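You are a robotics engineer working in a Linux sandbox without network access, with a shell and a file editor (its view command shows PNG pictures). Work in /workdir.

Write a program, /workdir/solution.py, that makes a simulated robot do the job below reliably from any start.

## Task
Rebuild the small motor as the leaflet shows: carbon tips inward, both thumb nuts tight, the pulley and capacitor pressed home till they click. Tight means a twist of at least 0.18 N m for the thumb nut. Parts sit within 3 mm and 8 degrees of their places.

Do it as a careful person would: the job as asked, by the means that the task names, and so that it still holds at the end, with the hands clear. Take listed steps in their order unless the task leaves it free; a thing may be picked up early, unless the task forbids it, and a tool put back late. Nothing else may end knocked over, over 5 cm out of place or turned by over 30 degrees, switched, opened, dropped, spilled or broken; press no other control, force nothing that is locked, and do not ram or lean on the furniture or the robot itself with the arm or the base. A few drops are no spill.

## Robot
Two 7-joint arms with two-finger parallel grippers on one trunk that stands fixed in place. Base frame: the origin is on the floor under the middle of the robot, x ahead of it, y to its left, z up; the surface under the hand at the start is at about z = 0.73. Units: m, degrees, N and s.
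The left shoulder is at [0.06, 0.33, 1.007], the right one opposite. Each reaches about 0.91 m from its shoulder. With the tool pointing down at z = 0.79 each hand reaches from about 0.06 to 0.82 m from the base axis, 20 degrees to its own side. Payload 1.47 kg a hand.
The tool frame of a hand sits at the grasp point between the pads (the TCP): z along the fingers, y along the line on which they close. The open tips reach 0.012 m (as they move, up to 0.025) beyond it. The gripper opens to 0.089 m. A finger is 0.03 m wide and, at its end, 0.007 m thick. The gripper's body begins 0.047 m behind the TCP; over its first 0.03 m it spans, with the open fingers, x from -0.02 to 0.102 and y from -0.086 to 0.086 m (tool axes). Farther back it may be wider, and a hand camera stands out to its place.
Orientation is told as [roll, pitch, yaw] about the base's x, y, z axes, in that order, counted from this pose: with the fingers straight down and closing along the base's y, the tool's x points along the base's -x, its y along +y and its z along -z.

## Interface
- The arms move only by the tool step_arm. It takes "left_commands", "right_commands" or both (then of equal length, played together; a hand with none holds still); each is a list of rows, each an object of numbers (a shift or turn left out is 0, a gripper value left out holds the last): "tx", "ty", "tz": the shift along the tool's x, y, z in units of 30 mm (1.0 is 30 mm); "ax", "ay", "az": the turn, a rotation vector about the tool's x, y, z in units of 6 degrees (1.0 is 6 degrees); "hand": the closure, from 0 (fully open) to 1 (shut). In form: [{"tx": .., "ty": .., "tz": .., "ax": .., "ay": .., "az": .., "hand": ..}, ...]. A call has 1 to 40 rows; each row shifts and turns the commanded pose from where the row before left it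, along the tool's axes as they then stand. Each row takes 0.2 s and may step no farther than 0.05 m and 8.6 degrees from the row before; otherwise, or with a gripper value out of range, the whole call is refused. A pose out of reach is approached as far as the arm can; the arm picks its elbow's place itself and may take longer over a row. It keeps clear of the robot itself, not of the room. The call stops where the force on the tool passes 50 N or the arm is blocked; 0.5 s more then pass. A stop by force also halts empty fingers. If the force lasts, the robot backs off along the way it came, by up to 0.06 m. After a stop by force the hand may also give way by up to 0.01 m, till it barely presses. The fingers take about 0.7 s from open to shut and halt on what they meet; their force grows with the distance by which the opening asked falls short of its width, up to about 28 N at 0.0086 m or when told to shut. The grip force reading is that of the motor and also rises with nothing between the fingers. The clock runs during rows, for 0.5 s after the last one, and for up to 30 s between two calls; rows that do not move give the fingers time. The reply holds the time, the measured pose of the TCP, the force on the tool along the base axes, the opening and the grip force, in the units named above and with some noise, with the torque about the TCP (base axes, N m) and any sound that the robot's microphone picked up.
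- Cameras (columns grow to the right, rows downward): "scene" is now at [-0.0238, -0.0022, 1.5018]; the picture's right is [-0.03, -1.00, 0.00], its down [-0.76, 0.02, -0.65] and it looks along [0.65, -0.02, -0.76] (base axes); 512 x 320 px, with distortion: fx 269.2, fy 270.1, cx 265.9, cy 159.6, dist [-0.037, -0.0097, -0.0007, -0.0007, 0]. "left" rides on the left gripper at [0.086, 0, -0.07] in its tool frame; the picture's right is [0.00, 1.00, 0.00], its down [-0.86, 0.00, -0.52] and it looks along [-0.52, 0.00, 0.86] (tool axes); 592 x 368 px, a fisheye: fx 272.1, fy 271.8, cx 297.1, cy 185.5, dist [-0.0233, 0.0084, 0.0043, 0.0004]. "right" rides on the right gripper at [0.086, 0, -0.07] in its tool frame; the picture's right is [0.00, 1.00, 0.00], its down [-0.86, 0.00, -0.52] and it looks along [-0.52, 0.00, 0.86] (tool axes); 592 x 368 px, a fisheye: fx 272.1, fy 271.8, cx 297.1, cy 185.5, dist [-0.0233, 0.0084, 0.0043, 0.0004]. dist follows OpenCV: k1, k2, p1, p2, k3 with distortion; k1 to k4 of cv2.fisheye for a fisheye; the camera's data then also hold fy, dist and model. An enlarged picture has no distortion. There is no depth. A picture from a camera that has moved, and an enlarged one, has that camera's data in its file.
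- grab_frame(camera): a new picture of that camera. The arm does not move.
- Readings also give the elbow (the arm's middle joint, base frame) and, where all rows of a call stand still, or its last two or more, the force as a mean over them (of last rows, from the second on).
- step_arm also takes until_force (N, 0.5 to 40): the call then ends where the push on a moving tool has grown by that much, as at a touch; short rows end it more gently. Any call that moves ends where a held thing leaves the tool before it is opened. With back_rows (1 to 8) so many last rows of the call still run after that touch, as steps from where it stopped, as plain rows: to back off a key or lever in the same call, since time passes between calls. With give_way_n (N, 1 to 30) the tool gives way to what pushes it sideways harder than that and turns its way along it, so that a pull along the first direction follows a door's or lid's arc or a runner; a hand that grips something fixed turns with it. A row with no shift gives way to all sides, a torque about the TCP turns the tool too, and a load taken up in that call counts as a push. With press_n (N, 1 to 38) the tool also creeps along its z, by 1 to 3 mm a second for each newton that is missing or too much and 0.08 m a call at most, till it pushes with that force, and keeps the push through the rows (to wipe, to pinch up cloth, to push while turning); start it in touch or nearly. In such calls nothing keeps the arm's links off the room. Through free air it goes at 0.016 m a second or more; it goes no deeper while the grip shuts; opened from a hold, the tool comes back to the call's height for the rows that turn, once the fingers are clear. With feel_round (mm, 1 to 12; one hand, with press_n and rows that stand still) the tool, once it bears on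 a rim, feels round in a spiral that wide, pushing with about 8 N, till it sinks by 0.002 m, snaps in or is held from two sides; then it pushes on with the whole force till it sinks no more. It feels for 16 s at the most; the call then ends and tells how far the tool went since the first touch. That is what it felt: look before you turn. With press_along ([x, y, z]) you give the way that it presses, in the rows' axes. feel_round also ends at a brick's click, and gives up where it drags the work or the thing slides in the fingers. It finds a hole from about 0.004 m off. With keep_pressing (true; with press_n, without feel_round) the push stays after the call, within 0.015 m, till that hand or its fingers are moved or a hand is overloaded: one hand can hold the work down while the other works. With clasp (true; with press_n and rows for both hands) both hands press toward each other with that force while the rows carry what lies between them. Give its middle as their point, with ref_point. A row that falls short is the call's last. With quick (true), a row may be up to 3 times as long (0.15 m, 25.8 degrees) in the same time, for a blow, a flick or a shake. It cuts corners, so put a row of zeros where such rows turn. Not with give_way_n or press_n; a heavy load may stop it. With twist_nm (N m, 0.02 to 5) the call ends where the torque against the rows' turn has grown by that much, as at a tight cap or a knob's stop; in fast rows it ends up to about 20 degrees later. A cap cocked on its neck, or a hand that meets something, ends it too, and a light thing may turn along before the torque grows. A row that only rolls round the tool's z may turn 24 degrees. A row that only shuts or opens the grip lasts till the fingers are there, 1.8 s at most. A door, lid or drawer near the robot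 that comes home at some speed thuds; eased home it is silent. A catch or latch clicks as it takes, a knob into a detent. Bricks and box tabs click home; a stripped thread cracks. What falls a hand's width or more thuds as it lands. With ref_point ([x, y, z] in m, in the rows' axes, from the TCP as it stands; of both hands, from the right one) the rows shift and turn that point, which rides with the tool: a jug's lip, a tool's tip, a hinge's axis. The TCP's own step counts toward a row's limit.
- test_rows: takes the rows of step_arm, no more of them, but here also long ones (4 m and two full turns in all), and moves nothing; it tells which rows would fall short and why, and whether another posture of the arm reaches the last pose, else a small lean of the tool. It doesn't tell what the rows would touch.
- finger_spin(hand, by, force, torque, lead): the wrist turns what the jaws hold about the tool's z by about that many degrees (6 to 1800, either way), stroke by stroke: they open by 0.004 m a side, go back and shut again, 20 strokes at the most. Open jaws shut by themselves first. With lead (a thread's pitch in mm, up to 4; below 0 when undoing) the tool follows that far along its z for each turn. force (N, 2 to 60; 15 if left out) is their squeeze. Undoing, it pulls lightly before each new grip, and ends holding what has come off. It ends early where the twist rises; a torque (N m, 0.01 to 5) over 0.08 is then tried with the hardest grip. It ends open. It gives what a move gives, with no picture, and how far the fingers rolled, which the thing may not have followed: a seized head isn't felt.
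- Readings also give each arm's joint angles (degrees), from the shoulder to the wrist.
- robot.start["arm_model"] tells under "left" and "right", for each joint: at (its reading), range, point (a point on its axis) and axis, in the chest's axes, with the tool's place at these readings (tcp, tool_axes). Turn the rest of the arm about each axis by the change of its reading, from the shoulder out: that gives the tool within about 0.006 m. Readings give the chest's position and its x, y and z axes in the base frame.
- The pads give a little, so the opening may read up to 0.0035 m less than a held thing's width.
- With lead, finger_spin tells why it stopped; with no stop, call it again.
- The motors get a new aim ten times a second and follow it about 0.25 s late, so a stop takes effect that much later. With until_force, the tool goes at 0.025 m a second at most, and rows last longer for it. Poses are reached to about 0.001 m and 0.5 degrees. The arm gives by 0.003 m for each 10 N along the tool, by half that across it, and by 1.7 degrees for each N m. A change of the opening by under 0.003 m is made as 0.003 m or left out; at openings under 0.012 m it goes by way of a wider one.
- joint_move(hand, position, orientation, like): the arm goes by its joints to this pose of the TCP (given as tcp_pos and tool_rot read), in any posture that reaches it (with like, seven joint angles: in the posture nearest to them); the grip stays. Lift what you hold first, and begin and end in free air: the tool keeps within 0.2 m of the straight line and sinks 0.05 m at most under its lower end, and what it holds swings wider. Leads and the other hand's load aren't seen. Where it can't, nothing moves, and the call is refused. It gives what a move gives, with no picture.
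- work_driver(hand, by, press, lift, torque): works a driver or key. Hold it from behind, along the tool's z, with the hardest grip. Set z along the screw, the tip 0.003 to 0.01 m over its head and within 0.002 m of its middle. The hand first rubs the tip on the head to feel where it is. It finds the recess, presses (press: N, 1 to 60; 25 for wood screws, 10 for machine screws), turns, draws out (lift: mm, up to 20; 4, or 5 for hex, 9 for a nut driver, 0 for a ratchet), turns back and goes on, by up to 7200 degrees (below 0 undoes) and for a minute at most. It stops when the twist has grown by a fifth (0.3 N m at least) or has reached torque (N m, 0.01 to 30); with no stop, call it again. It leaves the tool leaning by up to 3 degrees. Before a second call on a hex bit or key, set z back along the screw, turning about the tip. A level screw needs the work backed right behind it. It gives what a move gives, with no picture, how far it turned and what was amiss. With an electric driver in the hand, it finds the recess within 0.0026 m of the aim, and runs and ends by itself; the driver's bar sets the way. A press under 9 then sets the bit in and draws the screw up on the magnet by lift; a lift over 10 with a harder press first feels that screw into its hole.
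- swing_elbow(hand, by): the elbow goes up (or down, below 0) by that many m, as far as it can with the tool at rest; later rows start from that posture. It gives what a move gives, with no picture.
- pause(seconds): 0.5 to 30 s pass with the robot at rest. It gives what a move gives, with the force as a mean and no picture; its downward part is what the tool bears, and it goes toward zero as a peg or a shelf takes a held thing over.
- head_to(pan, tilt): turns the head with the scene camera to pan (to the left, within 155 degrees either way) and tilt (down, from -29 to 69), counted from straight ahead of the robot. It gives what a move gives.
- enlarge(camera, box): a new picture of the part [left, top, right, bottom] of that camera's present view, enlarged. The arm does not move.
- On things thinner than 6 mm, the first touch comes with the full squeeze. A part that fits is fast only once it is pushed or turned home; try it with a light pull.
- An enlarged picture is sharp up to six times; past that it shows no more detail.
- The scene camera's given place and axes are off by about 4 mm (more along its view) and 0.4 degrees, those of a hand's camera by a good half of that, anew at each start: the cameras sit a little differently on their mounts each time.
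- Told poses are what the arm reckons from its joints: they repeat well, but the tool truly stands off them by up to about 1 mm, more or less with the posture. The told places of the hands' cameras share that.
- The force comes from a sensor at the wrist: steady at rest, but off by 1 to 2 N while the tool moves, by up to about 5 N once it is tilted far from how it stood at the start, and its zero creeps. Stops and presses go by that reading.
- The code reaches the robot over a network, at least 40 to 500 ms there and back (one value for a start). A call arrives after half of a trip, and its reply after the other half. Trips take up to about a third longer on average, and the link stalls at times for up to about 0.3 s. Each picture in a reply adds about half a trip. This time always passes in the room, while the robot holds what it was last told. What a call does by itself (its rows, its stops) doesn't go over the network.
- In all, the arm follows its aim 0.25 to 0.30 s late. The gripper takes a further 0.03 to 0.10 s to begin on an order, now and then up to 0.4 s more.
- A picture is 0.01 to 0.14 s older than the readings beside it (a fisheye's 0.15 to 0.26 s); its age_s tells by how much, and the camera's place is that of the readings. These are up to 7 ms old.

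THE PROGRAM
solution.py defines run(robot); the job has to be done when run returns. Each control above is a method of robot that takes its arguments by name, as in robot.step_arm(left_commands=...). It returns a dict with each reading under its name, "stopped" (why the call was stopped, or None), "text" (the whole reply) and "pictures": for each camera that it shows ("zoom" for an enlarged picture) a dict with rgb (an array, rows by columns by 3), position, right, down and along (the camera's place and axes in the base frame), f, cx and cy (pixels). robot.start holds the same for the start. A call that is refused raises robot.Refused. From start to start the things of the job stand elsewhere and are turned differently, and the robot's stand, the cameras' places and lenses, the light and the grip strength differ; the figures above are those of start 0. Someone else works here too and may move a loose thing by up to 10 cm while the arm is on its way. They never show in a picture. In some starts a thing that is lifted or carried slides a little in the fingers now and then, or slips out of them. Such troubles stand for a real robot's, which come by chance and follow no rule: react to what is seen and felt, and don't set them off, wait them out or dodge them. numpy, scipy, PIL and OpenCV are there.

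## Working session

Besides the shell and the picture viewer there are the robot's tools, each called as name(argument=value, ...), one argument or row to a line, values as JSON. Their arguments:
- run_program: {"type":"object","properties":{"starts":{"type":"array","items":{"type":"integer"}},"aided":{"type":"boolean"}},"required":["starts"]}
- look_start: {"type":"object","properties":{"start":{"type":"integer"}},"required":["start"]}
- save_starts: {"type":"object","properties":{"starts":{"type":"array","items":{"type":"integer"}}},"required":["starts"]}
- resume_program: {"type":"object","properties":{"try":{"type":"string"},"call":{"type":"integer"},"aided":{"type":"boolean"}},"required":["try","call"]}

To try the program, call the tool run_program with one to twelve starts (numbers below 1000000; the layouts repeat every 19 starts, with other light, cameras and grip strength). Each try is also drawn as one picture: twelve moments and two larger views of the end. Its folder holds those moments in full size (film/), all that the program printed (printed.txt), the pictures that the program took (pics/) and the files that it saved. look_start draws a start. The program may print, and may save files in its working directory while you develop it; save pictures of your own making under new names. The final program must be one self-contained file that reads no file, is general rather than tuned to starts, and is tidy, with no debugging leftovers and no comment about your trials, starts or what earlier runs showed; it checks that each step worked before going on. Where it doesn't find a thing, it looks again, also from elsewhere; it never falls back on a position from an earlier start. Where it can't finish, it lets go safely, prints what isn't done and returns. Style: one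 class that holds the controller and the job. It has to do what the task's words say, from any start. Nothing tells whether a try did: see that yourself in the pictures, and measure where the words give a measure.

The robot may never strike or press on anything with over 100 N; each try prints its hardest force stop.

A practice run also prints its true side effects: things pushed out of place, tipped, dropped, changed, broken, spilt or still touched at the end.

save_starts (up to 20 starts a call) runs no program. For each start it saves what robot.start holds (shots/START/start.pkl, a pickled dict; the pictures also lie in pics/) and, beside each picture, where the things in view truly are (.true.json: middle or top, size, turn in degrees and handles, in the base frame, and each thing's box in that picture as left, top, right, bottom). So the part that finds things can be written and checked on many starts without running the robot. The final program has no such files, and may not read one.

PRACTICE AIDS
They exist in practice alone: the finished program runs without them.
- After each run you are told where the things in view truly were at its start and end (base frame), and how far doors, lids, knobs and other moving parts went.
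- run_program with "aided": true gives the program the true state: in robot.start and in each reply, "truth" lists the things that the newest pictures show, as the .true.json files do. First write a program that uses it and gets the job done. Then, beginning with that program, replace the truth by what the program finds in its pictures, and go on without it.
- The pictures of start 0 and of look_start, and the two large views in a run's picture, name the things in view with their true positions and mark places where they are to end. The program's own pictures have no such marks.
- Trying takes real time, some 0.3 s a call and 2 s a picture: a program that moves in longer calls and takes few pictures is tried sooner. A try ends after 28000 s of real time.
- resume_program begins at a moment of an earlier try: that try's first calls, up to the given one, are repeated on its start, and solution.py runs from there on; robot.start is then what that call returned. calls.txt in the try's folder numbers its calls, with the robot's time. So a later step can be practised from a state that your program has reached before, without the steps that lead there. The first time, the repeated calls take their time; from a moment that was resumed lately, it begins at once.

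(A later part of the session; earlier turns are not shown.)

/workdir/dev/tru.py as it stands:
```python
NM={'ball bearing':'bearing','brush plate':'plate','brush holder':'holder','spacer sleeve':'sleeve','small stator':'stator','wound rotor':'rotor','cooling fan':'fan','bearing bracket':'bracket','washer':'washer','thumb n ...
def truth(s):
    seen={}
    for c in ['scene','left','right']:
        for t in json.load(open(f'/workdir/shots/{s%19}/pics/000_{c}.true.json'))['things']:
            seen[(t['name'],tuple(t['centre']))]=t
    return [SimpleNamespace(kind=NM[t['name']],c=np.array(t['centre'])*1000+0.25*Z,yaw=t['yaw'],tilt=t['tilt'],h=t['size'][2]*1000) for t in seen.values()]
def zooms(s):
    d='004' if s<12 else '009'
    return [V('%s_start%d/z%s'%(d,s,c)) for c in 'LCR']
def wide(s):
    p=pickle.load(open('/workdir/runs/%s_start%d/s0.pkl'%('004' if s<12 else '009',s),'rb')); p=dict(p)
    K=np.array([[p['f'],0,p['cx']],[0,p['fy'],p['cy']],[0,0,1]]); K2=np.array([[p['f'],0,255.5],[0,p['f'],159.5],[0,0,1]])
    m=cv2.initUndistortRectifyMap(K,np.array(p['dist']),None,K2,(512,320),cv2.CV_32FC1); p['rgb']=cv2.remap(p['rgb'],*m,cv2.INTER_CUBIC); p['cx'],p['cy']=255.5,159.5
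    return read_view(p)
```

```bash
cd /workdir && cat dev/f_plan.py dev/z_dev.py dev/mk.py dev/lg.sh dev/show.py dev/off.py dev/tt.py
```

```text
# ---------------------------------------------------------------- the gripper and what it must clear

WIDEST = 88.9
CAMERA = pose((86, 0, -70), np.array([[0, -0.856, -0.517], [1, 0, 0], [0, -0.517, 0.856]]))
MARGINS = (1.5, 4, 9, 45)   # by how much the layers of a height map are widened


def fingertip(width):
    """How far the tips reach beyond the TCP at this opening."""
    return np.sqrt(55 ** 2 - (width / 2 - 9) ** 2) - 29.9


def gripper_boxes(width):
    """Boxes (x0, x1, y0, y1, z0, z1) round the fingers, their links, the body, the camera and the wrist."""
    y, tip = width / 2, fingertip(width)
    finger = [(-16, 16, y, y + 7, tip - 40, tip), (-10, 10, y, y + 13, tip - 40, tip - 8),
              (-14, 14, y + 2, y + 17.5, tip - 52, tip - 38), (-8, 8, y + 8, y + 33, tip - 68, tip - 48),
              (-9, 9, y + 24, min(y + 57, 93), -76, tip - 56), (-14, 14, min(14, y + 4), max(26, y + 17), -76, tip - 44)]
    body = [(-23, 29, -53, 53, -70, -46), (-30, 34, -53, 53, -95, -70), (-39, 39, -53, 53, -160, -95),
            (-58, -33, -18, 18, -122, -82), (74, 109, -15, 15, -101, -64), (30, 55, -7, 7, -128, -101), (55, 90, -7, 7, -118, -87),
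            (-52, 52, -52, 52, -280, -160)]
    return np.array(finger + [(x0, x1, -y1, -y0, z0, z1) for x0, x1, y0, y1, z0, z1 in finger] + body)


@functools.cache
def gripper_points(width):
    """Points on those faces of the gripper that can look downward."""
    boxes, points = gripper_boxes(width), []
    for box in boxes:
        step = 4.5 if box[5] > 0 else 8 if box[5] > -100 else 15
        axes = [np.linspace(a, b, int((b - a) / step + 0.99) + 1) for a, b in box.reshape(3, 2)]
        grid = np.array(list(itertools.product(*axes)))
        points.append(grid[(grid[:, 2] == box[5]) | (grid[:, 0] == box[0]) | (grid[:, 0] == box[1])])
    points = np.vstack(points)
    return points[box_depth(boxes, points) < 0.1].astype(np.float32)


def box_depth(boxes, points):
    """How deep each point lies in the boxes."""
    return np.minimum(points[:, None] - boxes[:, 0::2], boxes[:, 1::2] - points[:, None]).min(2).max(1)


def finger_planes(tool, width):
    boxes = gripper_boxes(width - 1.6)[:13]
    return planes_at(tool, np.array([prism_planes(rectangle(*box[:4]), *box[4:]) for box in boxes]))


def height_map(things, middle, half, floor=TABLE, margins=MARGINS, cell=1.0):
    """The heights of the things, seen from above round the middle, in one layer for each margin."""
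    size = int(2 * half / cell)
    origin = np.asarray(middle[:2]) - half
    heights = np.full((size, size), floor, np.float32)
    for thing in things:
        for planes, corners in zip(planes_at(thing.T, thing.shape.planes), thing.shape.corners):
            spread = (carry(thing.T, corners)[:, :2] - origin) / cell
            (i0, j0), (i1, j1) = (np.clip(bound, 0, size).astype(int) for bound in (spread.min(0), spread.max(0) + 1))
            xs, ys = origin[0] + cell * (np.arange(i0, i1) + 0.5), origin[1] + cell * (np.arange(j0, j1) + 0.5)
            rising = np.where(np.abs(planes[:, 2]) < 1e-4, 1e-4, planes[:, 2])
            bounds = (planes[:, 3] - xs[:, None, None] * planes[:, 0] - ys[:, None] * planes[:, 1]) / rising
            top, bottom = bounds[..., rising > 0].min(2), bounds[..., rising < 0].max(2)
            heights[i0:i1, j0:j1] = np.maximum(heights[i0:i1, j0:j1], np.where(top > bottom, top, floor))
    layers = []
    for margin in margins:
        offsets = cell * np.arange(-int(margin / cell), int(margin / cell) + 1)
        round_off = np.hypot(offsets[:, None], offsets) <= (margin if margin < 20 else np.inf)
        layers.append(cv2.dilate(heights, round_off.astype(np.uint8)).ravel())
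    return SimpleNamespace(origin=origin.astype(np.float32), size=size, cell=cell, layers=np.array(layers))


def height_at(ground, x, y, layers=0):
    i, j = (np.clip((u - start) / ground.cell, 0, ground.size - 1).astype(np.int32) for u, start in zip((x, y), ground.origin))
    return np.take(ground.layers[layers], i * ground.size + j, -1)


def sunk(ground, tools, points, layers=0):
    """How far the tool would have to rise, at each of these poses, for its points to clear the ground."""
    depths = []
    for some in np.array_split(np.asarray(tools, np.float32), len(tools) // 100 + 1):
        x, y, z = some[:, :3, :3].transpose(1, 0, 2) @ points.T.astype(np.float32) + some[:, :3, 3].T[..., None]
        depths.append((height_at(ground, x, y, layers) - z).max(-1))
    return np.concatenate(depths, -1)


# ---------------------------------------------------------------- the arm's reach

LONGEST = 645               # from the shoulder to the wrist joint


def posture(shoulder, tools):
    """For tool poses: the wrist joint's place, its distance from the shoulder, and the roll of the last joint."""
    along = tools[..., :3, 2]
    flange = tools[..., :3, 3] - 247 * along
    outward = unit((flange - shoulder) * (1, 1, 0))
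    ahead = unit(np.cross(np.cross(outward, Z), along))
    wrist = flange - 76 * ahead
    roll = np.arctan2(np.sum(np.cross(tools[..., :3, 0], ahead) * along, -1), np.sum(ahead * tools[..., :3, 0], -1))
    return wrist, norm(wrist - shoulder), np.degrees(roll)


def tool_at(shoulder, position, along, roll):
    """The tool pose with this place, direction of the fingers and roll of the last joint."""
    outward = unit((position - 247 * along - shoulder) * (1, 1, 0))
    x = turn(along, -roll) @ unit(np.cross(np.cross(outward, Z), along))
    return pose(position, np.c_[x, np.cross(along, x), along])


def strain(shoulder, tools, rise=0.0):
    """How awkward these poses are for the arm, which must also get this much higher; infinite if out of reach."""
    wrist, stretch, roll = posture(shoulder, tools)
    stretch = np.maximum(stretch, norm(wrist + rise * Z - shoulder))
    cost = np.maximum(stretch - 590, 0) / 25 + np.maximum(300 - stretch, 0) / 25 + 0.8 * (roll / 150) ** 2
    return np.where((stretch < LONGEST) & (stretch > 220) & (np.abs(roll) < 158), cost, np.inf)


def within_reach(shoulder, tool):
    """The tool pose, drawn in towards the shoulder as far as need be."""
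    inward = unit((shoulder - tool[:3, 3]) * (1, 1, 0))
    for _ in range(6):
        tool = shifted(tool, inward * max(posture(shoulder, tool)[1] - LONGEST, 0))
    return tool


def between(start, end, stride, swing=7.5):
    """Poses along the straight way from start to end, at most stride mm and swing degrees apart."""
    step = difference(end, start)
    count = int(max(norm(step[:3]) / stride, np.degrees(norm(step[3:])) / swing) + 0.999) or 1
    return [nudged(start, step * (k + 1) / count) for k in range(count)]


def rows_through(poses, opening):
    """The rows of step_arm that lead from the first pose through the others."""
    steps = [inverse(a) @ b for a, b in itertools.pairwise(poses)]
    numbers = [(*step[:3, 3] / 30, *rotvec(step[:3, :3]) / 6, np.clip(1 - opening / WIDEST, 0, 1)) for step in steps]
    return [dict(zip(("tx", "ty", "tz", "ax", "ay", "az", "hand"), map(float, row))) for row in numbers]


# ---------------------------------------------------------------- grasps

def grip(closing, width, low, high, cost=0.0):
    """Two opposite faces, width apart; low and high are corners of the flat or line midway between them."""
    axes = [np.linspace(a, b, int(abs(b - a) / 1.5) + 1) for a, b in zip(low, high)]
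    return SimpleNamespace(closing=np.array(closing, float), width=width, cost=cost, points=np.array(list(itertools.product(*axes))))


GRIPS = {
    "bearing": [grip(Y, 30, (0, 0, 0.5), (0, 0, 8.5))],
    "plate": [grip(X, 22, (0, s * 24, 0), (0, s * 45, 5)) for s in (1, -1)]
             + [grip(Y, 22, (s * 24, 0, 0), (s * 49, 0, 5), 1.5) for s in (1, -1)],
    "holder": [grip(X, 12, (0, -11.5, 0.5), (0, 11.5, 14.5)), grip(Y, 30.2, (-3.5, 3.1, 7), (3.5, 3.1, 12), 1.0),
               grip(Z, 16.5, (-5, -11, 8.25), (5, -5, 8.25), 1.0)],
    "sleeve": [grip(Y, 14, (0, 0, 1), (0, 0, 29))],
    "stator": [grip(Y, 58, (-23, 0, 11), (23, 0, 35)), grip(Z, 24, (30, -8, 23), (46, 8, 23), 4.0)],
    "rotor": [grip(Y, 10, (0, 0, 94), (0, 0, 140)), grip(Y, 39, (0, 0, 51), (0, 0, 75))],
    "fan": [grip(Y, 54, (0, 0, 0), (0, 0, 10))],
    "bracket": [grip(Y, 44, (-12, 0, 0), (12, 0, 8))] + [grip(turn(Z, a) @ X, 39.8, (0, 0, 8), (0, 0, 13), 1.0) for a in range(0, 180, 30)],
    "washer": [grip(Y, 20, (0, 0, 0), (0, 0, 2))],
    "nut": [grip(Y, 25.6, (0, 0, 6), (0, 0, 15.5))],
    "capacitor": [grip(Y, 24, (0, 0, 1), (0, 0, 38.5))],
    "pulley": [grip(Y, 30, (0, 0, 5.5), (0, 0, 20))],
}
# After how many degrees about its axis a part is as good as before, and the height of those that are alike both ways up.
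PERIODS = {"plate": 180, "holder": 360, "stator": 180, "bracket": 180}
REVERSIBLE = {"bearing": 9, "sleeve": 30, "stator": 46, "washer": 2}


def twins(kind, T, step=15):
    """All poses in which the part is the same as at T; of a round one, the first has its y level."""
    if kind not in PERIODS and norm(T[:2, 2]) > 0.05:
        level = unit(np.cross(Z, T[:3, 2]))
        T = pose(T[:3, 3], np.c_[np.cross(level, T[:3, 2]), level, T[:3, 2]])
    ways = [T] + ([T @ pose(REVERSIBLE[kind] * Z, turn(Y, 180))] if kind in REVERSIBLE else [])
    return np.array([way @ pose(R=turn(Z, a)) for way in ways for a in range(0, 360, PERIODS.get(kind, step))])


@functools.cache
def grasps(kind):
    """All sound ways to hold the part: the tool's pose in the part's frame, the opening, and a cost."""
    found, skin = [], thinned(SHAPES[kind].skin, 600)
    for faces in GRIPS[kind]:
        tip, boxes = fingertip(faces.width), gripper_boxes(faces.width + 1.2)[[0, 2, 6, 8, 12]]
        middle, extent = faces.points.mean(0), norm(np.ptp(faces.points, axis=0))
        first = -Z if abs(faces.closing[2]) < 0.5 else X
        leans = range(-90, 91, 15) if kind in REVERSIBLE else range(-180, 180, 15)
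        for side, lean in itertools.product((1, -1) if kind in PERIODS else (1,), leans):
            along = turn(faces.closing, lean) @ first
            R = np.c_[np.cross(side * faces.closing, along), side * faces.closing, along]
            flat = (faces.points - middle) @ R
            offsets = (0, -10, 10) if lean % 90 == 0 or kind in PERIODS else (0, -6, 6, -9.5, 9.5, -13, 13)
            for offset, bite in itertools.product(offsets, (1.3, 2.4, 3.5, 4.5, 6, 7.5, 10, 14, 20, 28)):
                x, behind = flat[:, 0] + offset, flat[:, 2].min() + bite - flat[:, 2]
                inward = np.minimum(15.5 - np.abs(x), np.minimum(behind - 1, 38 - behind))
                held = inward > 0
                if inward.max() < (0.2 if kind == "washer" else 2.4) or bite > np.ptp(flat[:, 2]) + 5:
                    continue
                span = norm(np.ptp(flat[held], axis=0))
                T = pose(middle + R @ (-offset, 0, flat[:, 2].min() + bite - tip), R)
                if span < min(0.3 * extent, 6) or box_depth(boxes, carry(inverse(T), skin)).max() > 0:
                    continue
                weak = 3 * max(0, 1 - inward.max() / 6) + 2 * max(0, 2.4 - inward.max()) + 2.5 * max(0, 1 - span / min(extent, 22))
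                found.append(SimpleNamespace(T=T, width=faces.width, cost=faces.cost + weak + 0.03 * abs(offset), centred=offset == 0,
                                             pivot=faces.points[held].mean(0)))
    return found


def rate_poses(tools, width, slack, ground, own, drop=0.0):
    """Costs of tool poses for taking or leaving a part, and how far above its place the part must be let go."""
    lean, roll = np.degrees(np.arcsin(np.clip(tools[:, 2, :2], -1, 1))).T
    cost = 0.7 * (lean / 45) ** 2 + 0.6 * np.maximum(-lean / 45, 0) + (roll / 20) ** 2
    cost[(tools[:, 2, 2] > -0.2) | (np.abs(roll) > 42)] = np.inf
    lift, live = np.zeros(len(tools)), np.isfinite(cost)
    tips = np.array([(x, y * width / 2, fingertip(width)) for x in (-16, 16) for y in (-1, 1)], np.float32)
    live[live] = sunk(ground, tools[live], tips) < drop - 0.6
    opened = gripper_points(round(width + 2 * slack))
    live[live] = sunk(own, tools[live], opened) < 0
    depths = np.maximum(*(sunk(ground, tools[live], points, slice(0, 3)) for points in (opened, gripper_points(round(width)))))
    lift[live] = np.maximum(depths[0] + 0.6, 0)
    tight = np.clip(depths[1:] - lift[live], 0, 3) / 3
    cost[live] += np.where(lift[live] <= drop, 0.3 * lift[live] + 1.6 * tight[0] + 0.5 * tight[1], np.inf)
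    return np.where(live, cost, np.inf), lift


def rate_grasps(kind, T, holds, things, shoulders, slacks, drop, rise):
    """For each hand and each way to hold the part, the best tool pose with the part at T among the things.

    The open pads pass the part by the first of the slacks that will do."""
    shape, alike = SHAPES[kind], twins(kind, T)
    middle = carry(T, shape.middle)
    ground = height_map(things, middle, 330)
    own = height_map([SimpleNamespace(shape=shape, T=T)], middle, shape.radius + 8, 0.0, (1.5,))
    tools = alike @ np.array([hold.T for hold in holds])[:, None]
    widths = np.array([hold.width for hold in holds])[:, None]
    strains = {}
    for name, shoulder in shoulders.items():
        x, y, z = np.moveaxis(posture(shoulder, tools)[0], -1, 0)
        strains[name] = np.where(height_at(ground, x, y, 3) < z - 60, strain(shoulder, tools, rise), np.inf)
    near = np.isfinite(np.min(list(strains.values()), 0))
    costs, (lifts, openings) = np.full(near.shape, np.inf), np.zeros((2, *near.shape))
    for width, (rank, slack) in itertools.product(np.unique(widths), enumerate(slacks)):
        chosen = near & (widths == width) & np.isinf(costs)
        costs[chosen], lifts[chosen] = rate_poses(tools[chosen], width, slack, ground, own, drop)
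        costs[chosen] += 0.7 * rank
        openings[chosen] = min(width + 2 * slack, WIDEST)
    totals = {name: costs + strains[name] for name in shoulders}
    return {name: [SimpleNamespace(cost=total[i, k], tool=tools[i, k], part=alike[k], lift=lifts[i, k], hold=holds[i], hand=name,
                                   opening=openings[i, k])
                   for i, k in enumerate(total.argmin(1))] for name, total in totals.items()}


def pair_up(takes, leaves):
    """Costs, takings and leavings with the same hand and hold, the best first."""
    pairs = [(a.cost + b.cost + a.hold.cost, a, b) for name in takes for a, b in zip(takes[name], leaves[name])]
    return sorted((pair for pair in pairs if pair[0] < np.inf), key=lambda pair: pair[0])


# ======== dev only
import pickle, time, traceback, sys, base64, zlib
_LOG = open("log.txt", "w")
_N = [0, 0.0, 0]; _TF = open("truth.pkl", "wb")
def L(*a):
    _LOG.write("[%d %.0f] " % (_N[0], _N[1]) + " ".join(str(np.round(x, 2)) if isinstance(x, (np.ndarray, float, np.floating)) else str(x) for x in a) + "\n"); _LOG.flush()
np.set_printoptions(suppress=True, linewidth=200)
def _pd(T):
    return "%s z%s yaw%.1f" % (np.round(T[:3, 3], 1), np.round(T[:3, 2], 3), np.degrees(np.arctan2(T[1, 0], T[0, 0])))
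def _slim(o):
    if isinstance(o, SimpleNamespace):
        if hasattr(o, "planes"): return ("SHAPE", [k for k, v in SHAPES.items() if v is o][0])
        return SimpleNamespace(**{k: (v.astype(np.uint8) if k == "rgb" else {} if k == "cache" else _slim(v)) for k, v in vars(o).items()})
    if isinstance(o, dict): return {k: _slim(v) for k, v in o.items()}
    if isinstance(o, list): return [_slim(v) for v in o]
    return o
def _fat(o):
    if isinstance(o, tuple) and len(o) == 2 and isinstance(o[0], str) and o[0] == "SHAPE": return SHAPES[o[1]]
    if isinstance(o, SimpleNamespace): return SimpleNamespace(**{k: v.astype(np.float32) if k == "rgb" else _fat(v) for k, v in vars(o).items()})
    if isinstance(o, dict): return {k: _fat(v) for k, v in o.items()}
    if isinstance(o, list): return [_fat(v) for v in o]
    return o
def _state(b): return _slim({k: v for k, v in vars(b).items() if k != "robot"})
_call = MotorBuilder.call
def call(self, control, **a):
    r = _call(self, control, **a); _N[0] += 1; _N[1] = r.get("t", _N[1])
    if r.get("truth"): _TR[0] = r["truth"]; pickle.dump((_N[0], r["truth"]), _TF); _TF.flush()
    if control == "enlarge": return r
    h = a.get("hand") or ("left" if "left_commands" in a else "right" if "right_commands" in a else None)
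    arm = self.arms.get(h); extra = {k: v for k, v in a.items() if "commands" not in k and k != "hand"}
    snd = [l for l in r["text"].split("\n") if not l.startswith(("left_", "right_", "t:", "chest", "head", "truth")) and "joints allow" not in l]
    if arm is None: L(control, extra, snd)
    else: L(" ", control[:6], h[0], len(a.get(h + "_commands", [])), extra or "", np.round(arm.tool[:3, 3], 1), "F", np.round(arm.force, 1), "M", arm.torque, "w%.1f j%.0f,%.0f" % (arm.width, arm.joints[2], arm.joints[6]), *[l.replace("the force on the tool changed by as much as was asked; the commanded pose now lies on the row's line, as far along as the tool got", "FORCE") for l in snd if l.strip()])
    return r
MotorBuilder.call = call
_drive = MotorBuilder.drive
def drive(self, arm, poses, **o):
    r = _drive(self, arm, poses, **o); d = difference(arm.tool, poses[-1])
    if norm(d[:3]) > 0.9 or norm(d[3:]) > 0.006: L("     off", np.round(d[:3], 1), np.round(np.degrees(d[3:]), 1))
    return r
MotorBuilder.drive = drive
_zoom = MotorBuilder.zoom
def zoom(self, camera, box, mount):
    v = _zoom(self, camera, box, mount); v.n = _N[0]
    st = _state(self); st.pop("head", None)
    pickle.dump((_slim(v), st, sys._getframe(2).f_code.co_name, camera), open("v%03d.pkl" % v.n, "wb")); L("  view", camera, np.round(box), sys._getframe(2).f_code.co_name)
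    return v
MotorBuilder.zoom = zoom
_sharp = sharp_fit
def sharp_fit(shape, T, view, *a, **k):
    f = _sharp(shape, T, view, *a, **k); who = sys._getframe(1).f_code.co_name
    if who not in ("locate", "<listcomp>", "<lambda>", "follow_up"):
        d = difference(f.T, T); L("    fit", who, [k for k, v in SHAPES.items() if v is shape][0], "sup%.2f sc%.2f" % (f.support, f.score), _pd(f.T), "d", np.round(d[:3], 1), np.round(np.degrees(d[3:]), 1))
    return f
def _wrap(name, after):
    f = getattr(MotorBuilder, name)
    def g(self, *a, **k):
        t0 = time.process_time(); r = f(self, *a, **k); after(self, r, time.process_time() - t0, *a); return r
    setattr(MotorBuilder, name, g)
def _gd(o):
    t = o.tool; return "yaw%.0f lean%.0f roll%.0f c%.1f l%.1f" % (np.degrees(np.arctan2(t[1, 1], t[0, 1])) - 90, np.degrees(np.arcsin(t[2, 0])), np.degrees(np.arcsin(t[2, 1])), o.cost, o.lift)
def _md(m): return "%s %s" % (np.round(m[:3, 3], 2), np.round(rotvec(m[:3, :3]), 2))
_wrap("plan", lambda s, r, t, part, *a: r[2] is None or L("    plan", part.kind, "%.1f" % r[0], r[1].hand, "w", r[1].hold.width, np.round(r[1].hold.T[:3, 3]), _gd(r[1]), "|", _gd(r[2]), "" if getattr(r[2], "final", 0) else "STAGE"))
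_wrap("note", lambda s, r, t, part, *a: L("    note", part.kind, "sc%.2f" % part.score, np.round(middle_of(part), 1), "z%s" % np.round(part.T[:3, 2], 2), _tr(part)))
_wrap("calibrate_hand", lambda s, r, t, arm: L("MOUNT", arm.name, _md(arm.mount), "base", _pd(s.base.T)))
_wrap("calibrate_head", lambda s, r, t, v: L("MOUNT head", _md(s.head_mount), *[k + " " + _pd(f.T) for k, f in s.fixtures.items()]))
_wrap("find_parts", lambda s, r, t, *a: L("PARTS %.0fs" % t, *["%s %.2f %s up%.1f;" % (p.kind, p.score, np.round(middle_of(p)).astype(int), p.T[2, 2]) for p in s.loose if p.kind in a[1]]))
_TR = [[]]
_NM = {'ball bearing':'bearing','brush plate':'plate','brush holder':'holder','spacer sleeve':'sleeve','small stator':'stator','wound rotor':'rotor','cooling fan':'fan','bearing bracket':'bracket','thumb nut':'nut'}
def _tr(part):
    c = [t for t in _TR[0] if _NM.get(t["name"], t["name"]) == part.kind and "centre" in t]
    if not c: return ""
    t = min(c, key=lambda t: norm(1000 * np.array(t["centre"]) - middle_of(part)))
    return "ERR%s tilt %.1f/%s" % (np.round(middle_of(part) - 1000 * np.array(t["centre"]), 1), angle_between(part.T[:3, 2], Z), t.get("tilt"))
def _sight(s, r, t, arm):
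    p = arm.load; c = pose(p.shape.middle); d = difference(p.grip @ c, p.taken @ c); L("    sight", p.kind, np.round(d[:3], 1), np.round(np.degrees(d[3:]), 1), _tr(p))
_wrap("sight", _sight)
_held = fit_held
def fit_held(*a):
    f = _held(*a); L("    held sup%.2f sc%.2f" % (f.support, f.score)); return f
_fit = MotorBuilder.fit
def fit(self, place):
    k = len(self.built); L("==== STEP", k, place.kind, "call", _N[0])
    pickle.dump((_N[0], _state(self)), open("state%02d.pkl" % k, "wb"))
    if k >= UNTIL: raise KeyboardInterrupt
    return _fit(self, place)
MotorBuilder.fit = fit
_RuntimeError = RuntimeError
class RuntimeError(_RuntimeError):
    def __init__(self, m): super().__init__(m); L("!!!! SETBACK", m); print("[%d] %s" % (_N[0], m))
def run(robot):
    b = MotorBuilder(robot)
    try:
        if STATES:
            here = np.r_[b.arms["left"].tool[:3, 3], b.arms["right"].tool[:3, 3]]
            sts = [pickle.loads(zlib.decompress(base64.b64decode(s))) for s in STATES]
            n, st = min(sts, key=lambda s: norm(here - np.r_[s[1]["arms"]["left"].tool[:3, 3], s[1]["arms"]["right"].tool[:3, 3]]))
            vars(b).update(_fat(st)); b.read(robot.start); _N[0] = n; MotorBuilder.prepare = lambda self: None
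        if "experiment" in globals(): experiment(b)
        else: b.run()
    except KeyboardInterrupt: pass
    except Exception: L(traceback.format_exc()); print(traceback.format_exc()[-600:])
    pickle.dump((_N[0], _state(b)), open("state_end.pkl", "wb"))
    print("built", len(b.built), "t", _N[1], "calls", _N[0], "cpu %.0f" % time.process_time())
# usage: mk.py final | mk.py dev UNTIL [state.pkl ...] [exp.py]
import sys,zlib,base64
D='/workdir/dev/'
head='"""Rebuilds the small motor as its leaflet shows. Lengths are in mm and angles in degrees, unless said otherwise."""\n'
s=head+'\n\n'.join(open(D+f+'.py').read() for f in 'a_geom b_shapes c_vision d_parts e_find f_plan g_job'.split())
if sys.argv[1]=='dev':
    s+=open(D+'z_dev.py').read()+'UNTIL=%s\nSTATES=%r\n'%(sys.argv[2],[base64.b64encode(zlib.compress(open(f,'rb').read())).decode() for f in sys.argv[3:] if f.endswith('.pkl')])
    for f in sys.argv[3:]:
        if f.endswith('.py'): s+=open(f).read()
compile(s,'s','exec'); open('/workdir/solution.py','w').write(s); print(len(s.split('\n')),'lines')
#!/bin/bash
# lg.sh RUN [from-step [to-step]] : compact log without plain moves
awk -v a=${2:-0} -v b=${3:-99} '/==== STEP/{k=$5} (k=="" && a==0)||(k!="" && k>=a && k<=b)' /workdir/runs/$1/log.txt | grep -av "  view \|   off \|^  File\|^    \(self\|return\|~\|else\|raise\)\|^  *[~^]" | awk '!/step_a [lr] [0-9]+  \[/ || /stopped|reach|sound|heard/' | awk '/ plan /{p=$0;next} /==== STEP/{p=""} /until_force/&&p{print p;p=""} {print}' | sed 's/  */ /g; s/M \[[^]]*\]//; s/\[ /[/g' | cut -c1-${W:-210}
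# show.py RUN N[:kind] ... : views with the believed poses drawn in
exec(open('/workdir/dev/off.py').read())
run=sys.argv[1]; ims=[]; lab=[]
for a in sys.argv[2:]:
    n=int(a.rstrip('r')); v,b=view(run,n); items=[]
    if not a.endswith('r'):
        for arm in b.arms.values():
            if arm.load: arm.load.T=arm.tool@arm.load.grip
        its=[*b.things(),*[arm.load for arm in b.arms.values() if arm.load]]
        im=(255*(v.rgb/255)**0.8).astype('u1')[:,:,::-1].copy()
        for it in its:
            if it.kind in('leaflet','left board','right board'): continue
            vv=b.seeing(v,it,*its[len(b.things()):]) if hasattr(v,'fingers') else v
            p,t,s=seen_edges(it.shape,it.T,vv)
            for q in project(v,carry(it.T,p[s]))[0]: cv2.circle(im,(int(q[0]*16),int(q[1]*16)),12,(255,0,255),-1,cv2.LINE_AA,4)
    else: im=draw(v,[])
    ims.append(im); lab.append('%d %s'%(n,v.who))
sheet(ims,min(3,len(ims)),labels=lab)
# offline helper: loads the dev build without running; state(), view()
import os,sys,glob,time
os.chdir('/tmp')
_D='/workdir/dev/'
for _f in 'dv a_geom b_shapes c_vision d_parts e_find f_plan g_job z_dev'.split(): exec(compile(open(_D+_f+'.py').read(),_f,'exec'),globals())
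UNTIL=99
def L(*a): print(*[np.round(x,2) if isinstance(x,(np.ndarray,float)) else x for x in a])
def _b(st):
    b=MotorBuilder.__new__(MotorBuilder); vars(b).update(_fat(st)); return b
def state(run,k):
    return _b(pickle.load(open('/workdir/runs/%s/state%s.pkl'%(run,'%02d'%k if isinstance(k,int) else k),'rb'))[1])
def view(run,n):
    v,st,who,cam=pickle.load(open('/workdir/runs/%s/v%03d.pkl'%(run,n),'rb')); v=_fat(v); b=_b(st); v.who=who; v.cam=cam
    if cam in b.arms: v.fingers=finger_planes(b.arms[cam].tool,b.arms[cam].width)
    return v,b
def views(run,who=None):
    out=[]
    for f in sorted(glob.glob('/workdir/runs/%s/v[0-9]*.pkl'%run),key=lambda f:int(os.path.basename(f)[1:-4])):
        n=int(os.path.basename(f)[1:-4])
        if who is None or pickle.load(open(f,'rb'))[2] in who: out.append(n)
    return out
def truth_log(run):
    out={}; f=open('/workdir/runs/%s/truth.pkl'%run,'rb')
    while True:
        try: n,T=pickle.load(f); out[n]=T
        except EOFError: return out
def true_of(TL,n,kind,c):
    ts=[t for t in TL.get(n,[]) if _NM.get(t['name'],t['name'])==kind]
    t=min(ts,key=lambda t:norm(1000*np.array(t['centre'])-c)) if ts else None
    return (1000*np.array(t['centre']),t['tilt']) if t and norm(1000*np.array(t['centre'])-c)<15 else (None,None)
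# tt.py RUN NAME n0 n1 : truth of a part over calls
import pickle,sys,os
run,name=sys.argv[1:3]; last=None; f=open('/workdir/runs/%s/truth.pkl'%run,'rb')
while True:
    try: n,T=pickle.load(f)
    except EOFError: break
    if not int(sys.argv[3])<=n<=int(sys.argv[4]): continue
    r=[([round(1000*x) for x in t.get('centre',())],t.get('yaw'),t.get('tilt'),[round(1000*x) for x in t.get('foot_top_z',())]) for t in T if name in t['name']]
    if r!=last: print(n,r)
    last=r
```

```bash
cd /workdir && for r in 015 016 018 019; do echo == $r; grep -a "==== STEP\|fit put\|SHORT\|heard\|SETBACK" runs/${r}_start0/log.txt | sed 's/  */ /g' | cut -c1-190; done; cat dev/ds.py; cat /tmp/t2.py
```

```text
== 015
[31 0] ==== STEP 0 bearing call 31
[45 124] SHORT 3.43 gate 4.0 lift 2.7
[48 128] fit put bearing sup0.97 sc1.43 [604.6 0.4 743.7] z[0.005 0.009 1. ] yaw-75.1 d [0.3 0.3 0.5] [-0.5 0.3 0. ]
[48 128] ==== STEP 1 plate call 48
[63 167] SHORT 104.93 gate 108.6 lift 0.0
[63 167] !!!! SETBACK the plate does not go home
== 016
[48 0] ==== STEP 1 plate call 48
[64 171] SHORT 0.77 gate 108.6 lift 0.0 probe 0 0
[67 175] fit put plate sup0.91 sc1.23 [606.5 -0.2 759. ] z[-0.001 0.001 1. ] yaw-90.1 d [0.8 0.1 0.1] [-0.1 -0.1 0.1]
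[67 175] ==== STEP 2 holder call 67
[81 210] SHORT 0.46 gate 4.0 lift 0.0 probe 0 0
[84 213] fit put holder sup0.92 sc1.16 [635.7 -0.3 763.7] z[ 0.003 -0.011 1. ] yaw90.0 d [-0.1 0.3 -0.6] [0.7 0.1 0.2]
[84 213] ==== STEP 3 holder call 84
[99 247] SHORT 0.84 gate 4.0 lift 0.0 probe 0 0
[102 251] fit put holder sup0.93 sc1.23 [575.3 -0.4 762.3] z[-0.034 -0.008 0.999] yaw-90.6 d [ 0.3 0.3 -1.5] [ 0.6 -2. -0.4]
[102 251] ==== STEP 4 sleeve call 102
[117 289] SHORT 1.32 gate 103.6 lift 0.0 probe 0 0
[120 292] fit put sleeve sup0.88 sc1.06 [605.8 39.2 797.8] z[ 0.003 -0.005 -1. ] yaw-165.1 d [ 0.2 -0.3 3.7] [-0.3 -0.2 0. ]
[120 292] ==== STEP 5 sleeve call 120
[124 310] !!!! SETBACK the right hand does not get where it should
== 018
[120 0] ==== STEP 5 sleeve call 120
[137 345] SHORT 1.02 gate 103.6 lift 0.0 probe 0 0
[140 348] fit put sleeve sup0.94 sc1.09 [604.4 -39.4 766.2] z[-0.011 -0.004 1. ] yaw149.8 d [0.4 0.5 1.8] [ 0.3 -0.8 -0. ]
[140 348] ==== STEP 6 stator call 140
[156 388] SHORT 0.66 gate 73.6 lift 0.0 probe 0 0
[159 391] fit put stator sup0.84 sc1.08 [606.1 -0.1 782.6] z[-0.002 0.01 1. ] yaw-90.2 d [ 0.5 0.2 -0.6] [-0.5 -0.2 -0. ]
[159 391] ==== STEP 7 rotor call 159
[175 436] SHORT -0.04 gate 24.0 lift 0.0 probe 0 0
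[178 439] fit put rotor sup0.82 sc0.94 [604.1 0.6 745. ] z[0.003 0.001 1. ] yaw-150.1 d [-0.3 0.5 0.4] [0.1 0.2 0. ]
[178 439] ==== STEP 8 sleeve call 178
[194 478] SHORT 0.31 gate 49.6 lift 0.0 probe 0 0
[197 482] fit put sleeve sup0.85 sc1.11 [605.3 40.8 817.3] z[ 0.004 -0.012 1. ] yaw-30.2 d [-0.4 1. -0.5] [0.7 0.1 0. ]
[197 482] ==== STEP 9 sleeve call 197
[215 530] SHORT 47.66 gate 49.6 lift 1.68 probe 0 0
[221 538] SHORT 48.66 gate 49.6 lift 1.68 probe 0 0
[225 544] SHORT 48.31 gate 49.6 lift 1.68 probe 1.1 0
[231 553] SHORT 1.8 gate 49.6 lift 1.68 probe -1.1 0
[234 557] fit put sleeve sup0.91 sc1.22 [606. -40.4 847.7] z[-0.006 -0.003 -1. ] yaw44.2 d [-0.1 -0.1 0.4] [-0.2 0.3 -0. ]
[234 557] ==== STEP 10 fan call 234
[250 598] SHORT 1.53 gate 52.0 lift 0.0 probe 0 0
[253 600] fit put fan sup0.92 sc1.15 [604.4 0.3 833.6] z[0.003 0.006 1. ] yaw-91.3 d [-0.1 0.3 0.2] [-0.3 0.1 -1.3]
[253 600] ==== STEP 11 bracket call 253
[268 638] SHORT 0.17 gate 19.6 lift 0.0 probe 0 0
[271 641] fit put bracket sup0.78 sc1.09 [604.6 0.1 848.9] z[0. 0.007 1. ] yaw89.8 d [ 0.2 -0.2 0.3] [-0.4 -0. -0.1]
[271 641] ==== STEP 12 washer call 271
[286 677] SHORT 4.32 gate 11.6 lift 4.6 probe 0 0
[289 679] fit put washer sup0.87 sc1.05 [605.1 39.9 856.4] z[-0.011 -0.024 1. ] yaw165.0 d [ 0.6 -0.4 -0.7] [ 1.4 -0.6 -0. ]
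[289 679] ==== STEP 13 washer call 289
[304 710] SHORT 7.99 gate 11.6 lift 4.6 probe 0 0
[308 716] SHORT 7.83 gate 11.6 lift 4.6 probe 0 0
[314 724] SHORT 6.95 gate 11.6 lift 4.6 probe 1.1 0
[318 730] SHORT 7.78 gate 11.6 lift 4.6 probe -1.1 0
[322 735] SHORT 7.72 gate 11.6 lift 4.6 probe 0 0.9
[328 743] SHORT 7.66 gate 11.6 lift 4.6 probe 0 -0.9
[332 749] SHORT 4.64 gate 11.6 lift 4.6 probe 2.1 0
[335 752] fit put washer sup0.00 sc0.00 [603.5 -39. 854.1] z[-0.012 0.01 1. ] yaw29.8 d [-1.1 0.9 -3.1] [-0.5 -0.7 -0. ]
[335 752] ==== STEP 14 bearing call 335
[339 761] !!!! SETBACK the bearing has been moved
== 019
[335 0] ==== STEP 14 bearing call 335
[339 760] !!!! SETBACK the bearing has been moved
[346 765] ==== STEP 14 bearing call 346
[359 799] SHORT 6.17 gate 32.0 lift 6.2 probe 0 0
[362 801] fit put bearing sup0.88 sc1.12 [604.2 0.7 865.7] z[-0.019 -0.005 -1. ] yaw-150.0 d [-0.2 0.5 3.2] [-0.3 1. -0. ]
[362 801] ==== STEP 15 nut call 362
[377 837] SHORT 6.0 gate 9.6 lift 0.0 probe 0 0
[386 998] fit put nut sup0.83 sc1.16 [604.6 39.9 858.2] z[-0.019 0.034 0.999] yaw90.0 d [ 0.3 -0.5 -0.2] [-1.9 -1.1 -0. ]
[386 998] ==== STEP 16 nut call 386
[401 1030] SHORT 6.52 gate 9.6 lift 0.0 probe 0 0
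[410 1184] fit put nut sup0.84 sc1.15 [603.8 -40.1 858.7] z[0.019 0.01 1. ] yaw89.8 d [-0.3 -0.4 0.6] [-0.6 1. -0.1]
[410 1184] ==== STEP 17 capacitor call 410
[428 1231] SHORT 9.56 gate 6.0 lift 0.0 probe 0 0
[429 1234] step_a l 10 {'press_n': 30, 'press_along': [np.float64(-0.9677091704819714), np.float64(0.004399216890444049), np.float64(0.252030966858928)]} [545.5 -61.6 777.8] F [-16.6 9. 29.1
[432 1238] fit put capacitor sup0.53 sc0.95 [564.8 -55.8 743.3] z[-0.044 -0.02 0.999] yaw27.8 d [ 1.4 0.7 -0.2] [ 1.2 -2.5 0. ]
[432 1238] ==== STEP 18 pulley call 432
[447 1285] SHORT 3.42 gate 16.0 lift 0.0 probe 0 0
[448 1288] step_a r 10 {'press_n': 30, 'press_along': [np.float64(-0.8886172326549487), np.float64(0.0016009857164524521), np.float64(0.45864676023427475)]} [601.5 -16. 888.9] F [-8.5 -4.6 2
[451 1291] fit put pulley sup0.95 sc1.12 [604. 0.6 869. ] z[0.007 0.029 1. ] yaw50.8 d [ 0.2 0.6 -1. ] [-1.7 0.4 0.1]
# dataset of look pairs with truth from run 014
exec(open('/workdir/dev/off.py').read()); exec(open('/workdir/dev/tru.py').read())
def L(*a): pass
import re
def truths(run,n):
    out=[]
    for k in (n,n-1,n+1,31,32):
        f='/workdir/runs/%s/truth%d.pkl'%(run,k)
        if os.path.exists(f): out+=[SimpleNamespace(kind=NM.get(t['name'],t['name']),c=np.array(t['centre'])*1000,yaw=t['yaw'],tilt=t['tilt'],z=np.array(t['foot_top_z'])*1000) for t in pickle.load(open(f,'rb')) if 'centre' in t and 'tilt' in t]
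    return out
def dataset():
    D=[]
    for run in sorted(os.path.basename(r) for r in glob.glob('/workdir/runs/014_*')):
        cur=None
        for l in open('/workdir/runs/%s/log.txt'%run):
            m=re.match(r'\[(\d+) \d+\] PART (\w+) (\d+)',l)
            if m: cur=SimpleNamespace(run=run,kind=m[2],i=int(m[3]),n=[]); D.append(cur)
            m=re.match(r'\[(\d+) \d+\]   view (left|right)',l)
            if m and cur: cur.n.append(int(m[1]))
    for d in D:
        d.truth=None
        if d.n:
            v,b=view(d.run,d.n[-1]); c=middle_of(b.loose[d.i]); tr=[t for t in truths(d.run,d.n[-1]) if t.kind==d.kind and norm(t.c-c)<25]
            d.truth=tr[0] if tr else None; d.T=b.loose[d.i].T; d.score=b.loose[d.i].score
    return [d for d in D if d.n]
if not os.path.exists('/tmp/DS.pkl'): pickle.dump(dataset(),open('/tmp/DS.pkl','wb'))
DS=pickle.load(open('/tmp/DS.pkl','rb'))
def box_mid(kind,T):
    p=carry(T,SHAPES[kind].skin); return carry(T,SHAPES[kind].middle),p[:,2].min(),p[:,2].max()
def err(d,T):
    m,lo,hi=box_mid(d.kind,T); t=d.truth; tilt=angle_between(T[:3,2],Z)
    if d.kind in REVERSIBLE: tilt=min(tilt,180-tilt)
    return (m-t.c if t else np.zeros(3)),tilt,(t.tilt if t else -1)
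exec(open('/workdir/dev/ds.py').read())
h=int(sys.argv[1]); R=[]
for j,d in enumerate(DS):
    if j%2!=h or len(d.n)<2: continue
    (v1,b1),(v2,b2)=view(d.run,d.n[0]),view(d.run,d.n[1]); p=b1.loose[d.i]; m=middle_of(p); t0=time.process_time()
    f=locate(p.shape,b1.seeing(v1,p),m,b1.level_at(m),16)
    if not f: continue
    b1.note(p,f,v1,True); T1=p.T; v2=b1.seeing(v2,p)
    f2=follow_up(p.shape,p.T,v2,12); b1.note(p,f2,v2); t=time.process_time()-t0
    place=[q for q in LEAFLET if q.kind==p.kind][-1]; c=b1.plan(p,place)
    e1,a1,_=err(d,T1); e,a,tt=err(d,p.T); R.append((j,p.T))
    print(j,d.run[9:],d.kind,'%.2f %.2f s%.2f'%(f.score,f2.score,f2.support),e1.round(0),e.round(1),'%.0f %.0f t%d'%(a1,a,tt),'gap%.1f'%b1.headroom(p.shape,p.T),'plan%.1f'%c[0],'%.0fs'%t,flush=True)
pickle.dump(R,open('/tmp/R%d.pkl'%h,'wb'))
```

View /workdir/start0/pics/000_scene.png

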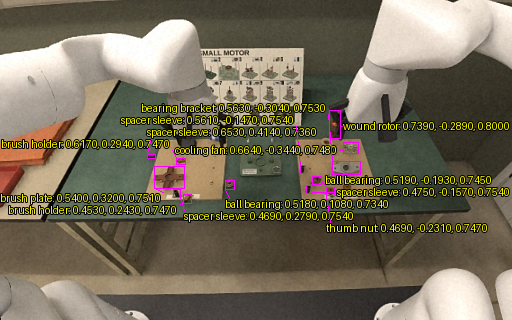

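```bash
cd /workdir && export OMP_NUM_THREADS=1 && python dev/show.py 018_start0 335r 289r 140r 178r 253r 271r && cp /tmp/m.png /tmp/m1.png && python dev/show.py 019_start0 362r 386r 410r 432r 451r 426r; grep -a "snap" runs/019_start0/log.txt | cut -c180-500; grep -a finger runs/019_start0/log.txt | cut -c1-420; python dev/tt.py 018_start0 washer 330 336
```

```text
-16.6   9.   29.1] M [ 0.54 -0.4   0.34] w24.4 j6,150 heard: snap
F [-8.5 -4.6 29.4] M [0.5  0.27 0.14] w28.0 j18,-134 heard: snap
[379 899]   finger r 0 {'by': 1800, 'force': 15, 'torque': 0.3, 'lead': 1.0} [605.2  39.8 886.9] F [-0.1 -0.2  0.1] M [0.07 0.   0.02] w38.8 j-13,149 fingers rolled: 1110.0 strokes: 7
[381 960]   finger r 0 {'by': 1800, 'force': 15, 'torque': 0.3, 'lead': 1.0} [605.5  40.2 887.6] F [-0.6  1.5  0.1] M [ 0.09  0.02 -0.01] w37.2 j-36,175 fingers rolled: 790.0 strokes: 7
[383 996]   finger r 0 {'by': 1800, 'force': 15, 'torque': 0.3, 'lead': 1.0} [605.8  40.3 889.5] F [ 0.2 -0.4 -0.2] M [0.1  0.03 0.  ] w38.0 j-5,43 fingers rolled: 251.0 strokes: 4 stopped: the twist at the wrist rose to the torque asked for
[403 1093]   finger r 0 {'by': 1800, 'force': 15, 'torque': 0.3, 'lead': 1.0} [606.  -39.  890.9] F [-0.1 -0.8 -0.3] M [ 0.16 -0.01 -0.01] w38.0 j-28,170 fingers rolled: 1140.0 strokes: 7
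[405 1155]   finger r 0 {'by': 1800, 'force': 15, 'torque': 0.3, 'lead': 1.0} [605.7 -39.7 890.9] F [-0.3 -0.5  0. ] M [ 0.11 -0.04  0.02] w38.0 j-21,162 fingers rolled: 890.0 strokes: 6
[407 1181]   finger r 0 {'by': 1800, 'force': 15, 'torque': 0.3, 'lead': 1.0} [605.6 -40.  890.6] F [ 0.  -0.2 -0.1] M [0.08 0.03 0.01] w38.0 j-14,129 fingers rolled: 153.0 strokes: 3 stopped: the twist at the wrist rose to the torque asked for
330 [([605, 40, 858], 64.0, 0, [857, 859]), ([607, -42, 874], -76.0, 2, [873, 876])]
331 [([605, 40, 858], 64.0, 0, [857, 859]), ([605, -41, 878], -76.0, 1, [877, 880])]
332 [([605, 40, 858], 64.0, 0, [857, 859]), ([605, -40, 865], -76.0, 1, [864, 866])]
333 [([605, 40, 858], 64.0, 0, [857, 859]), ([605, -40, 858], -66.0, 0, [857, 859])]Traceback (most recent call last):
  File "/workdir/dev/show.py", line 5, in <module>
    n=int(a.rstrip('r')); v,b=view(run,n); items=[]
                              ~~~~^^^^^^^
  File "<string>", line 13, in view
FileNotFoundError: [Errno 2] No such file or directory: '/workdir/runs/019_start0/v426.pkl'
```

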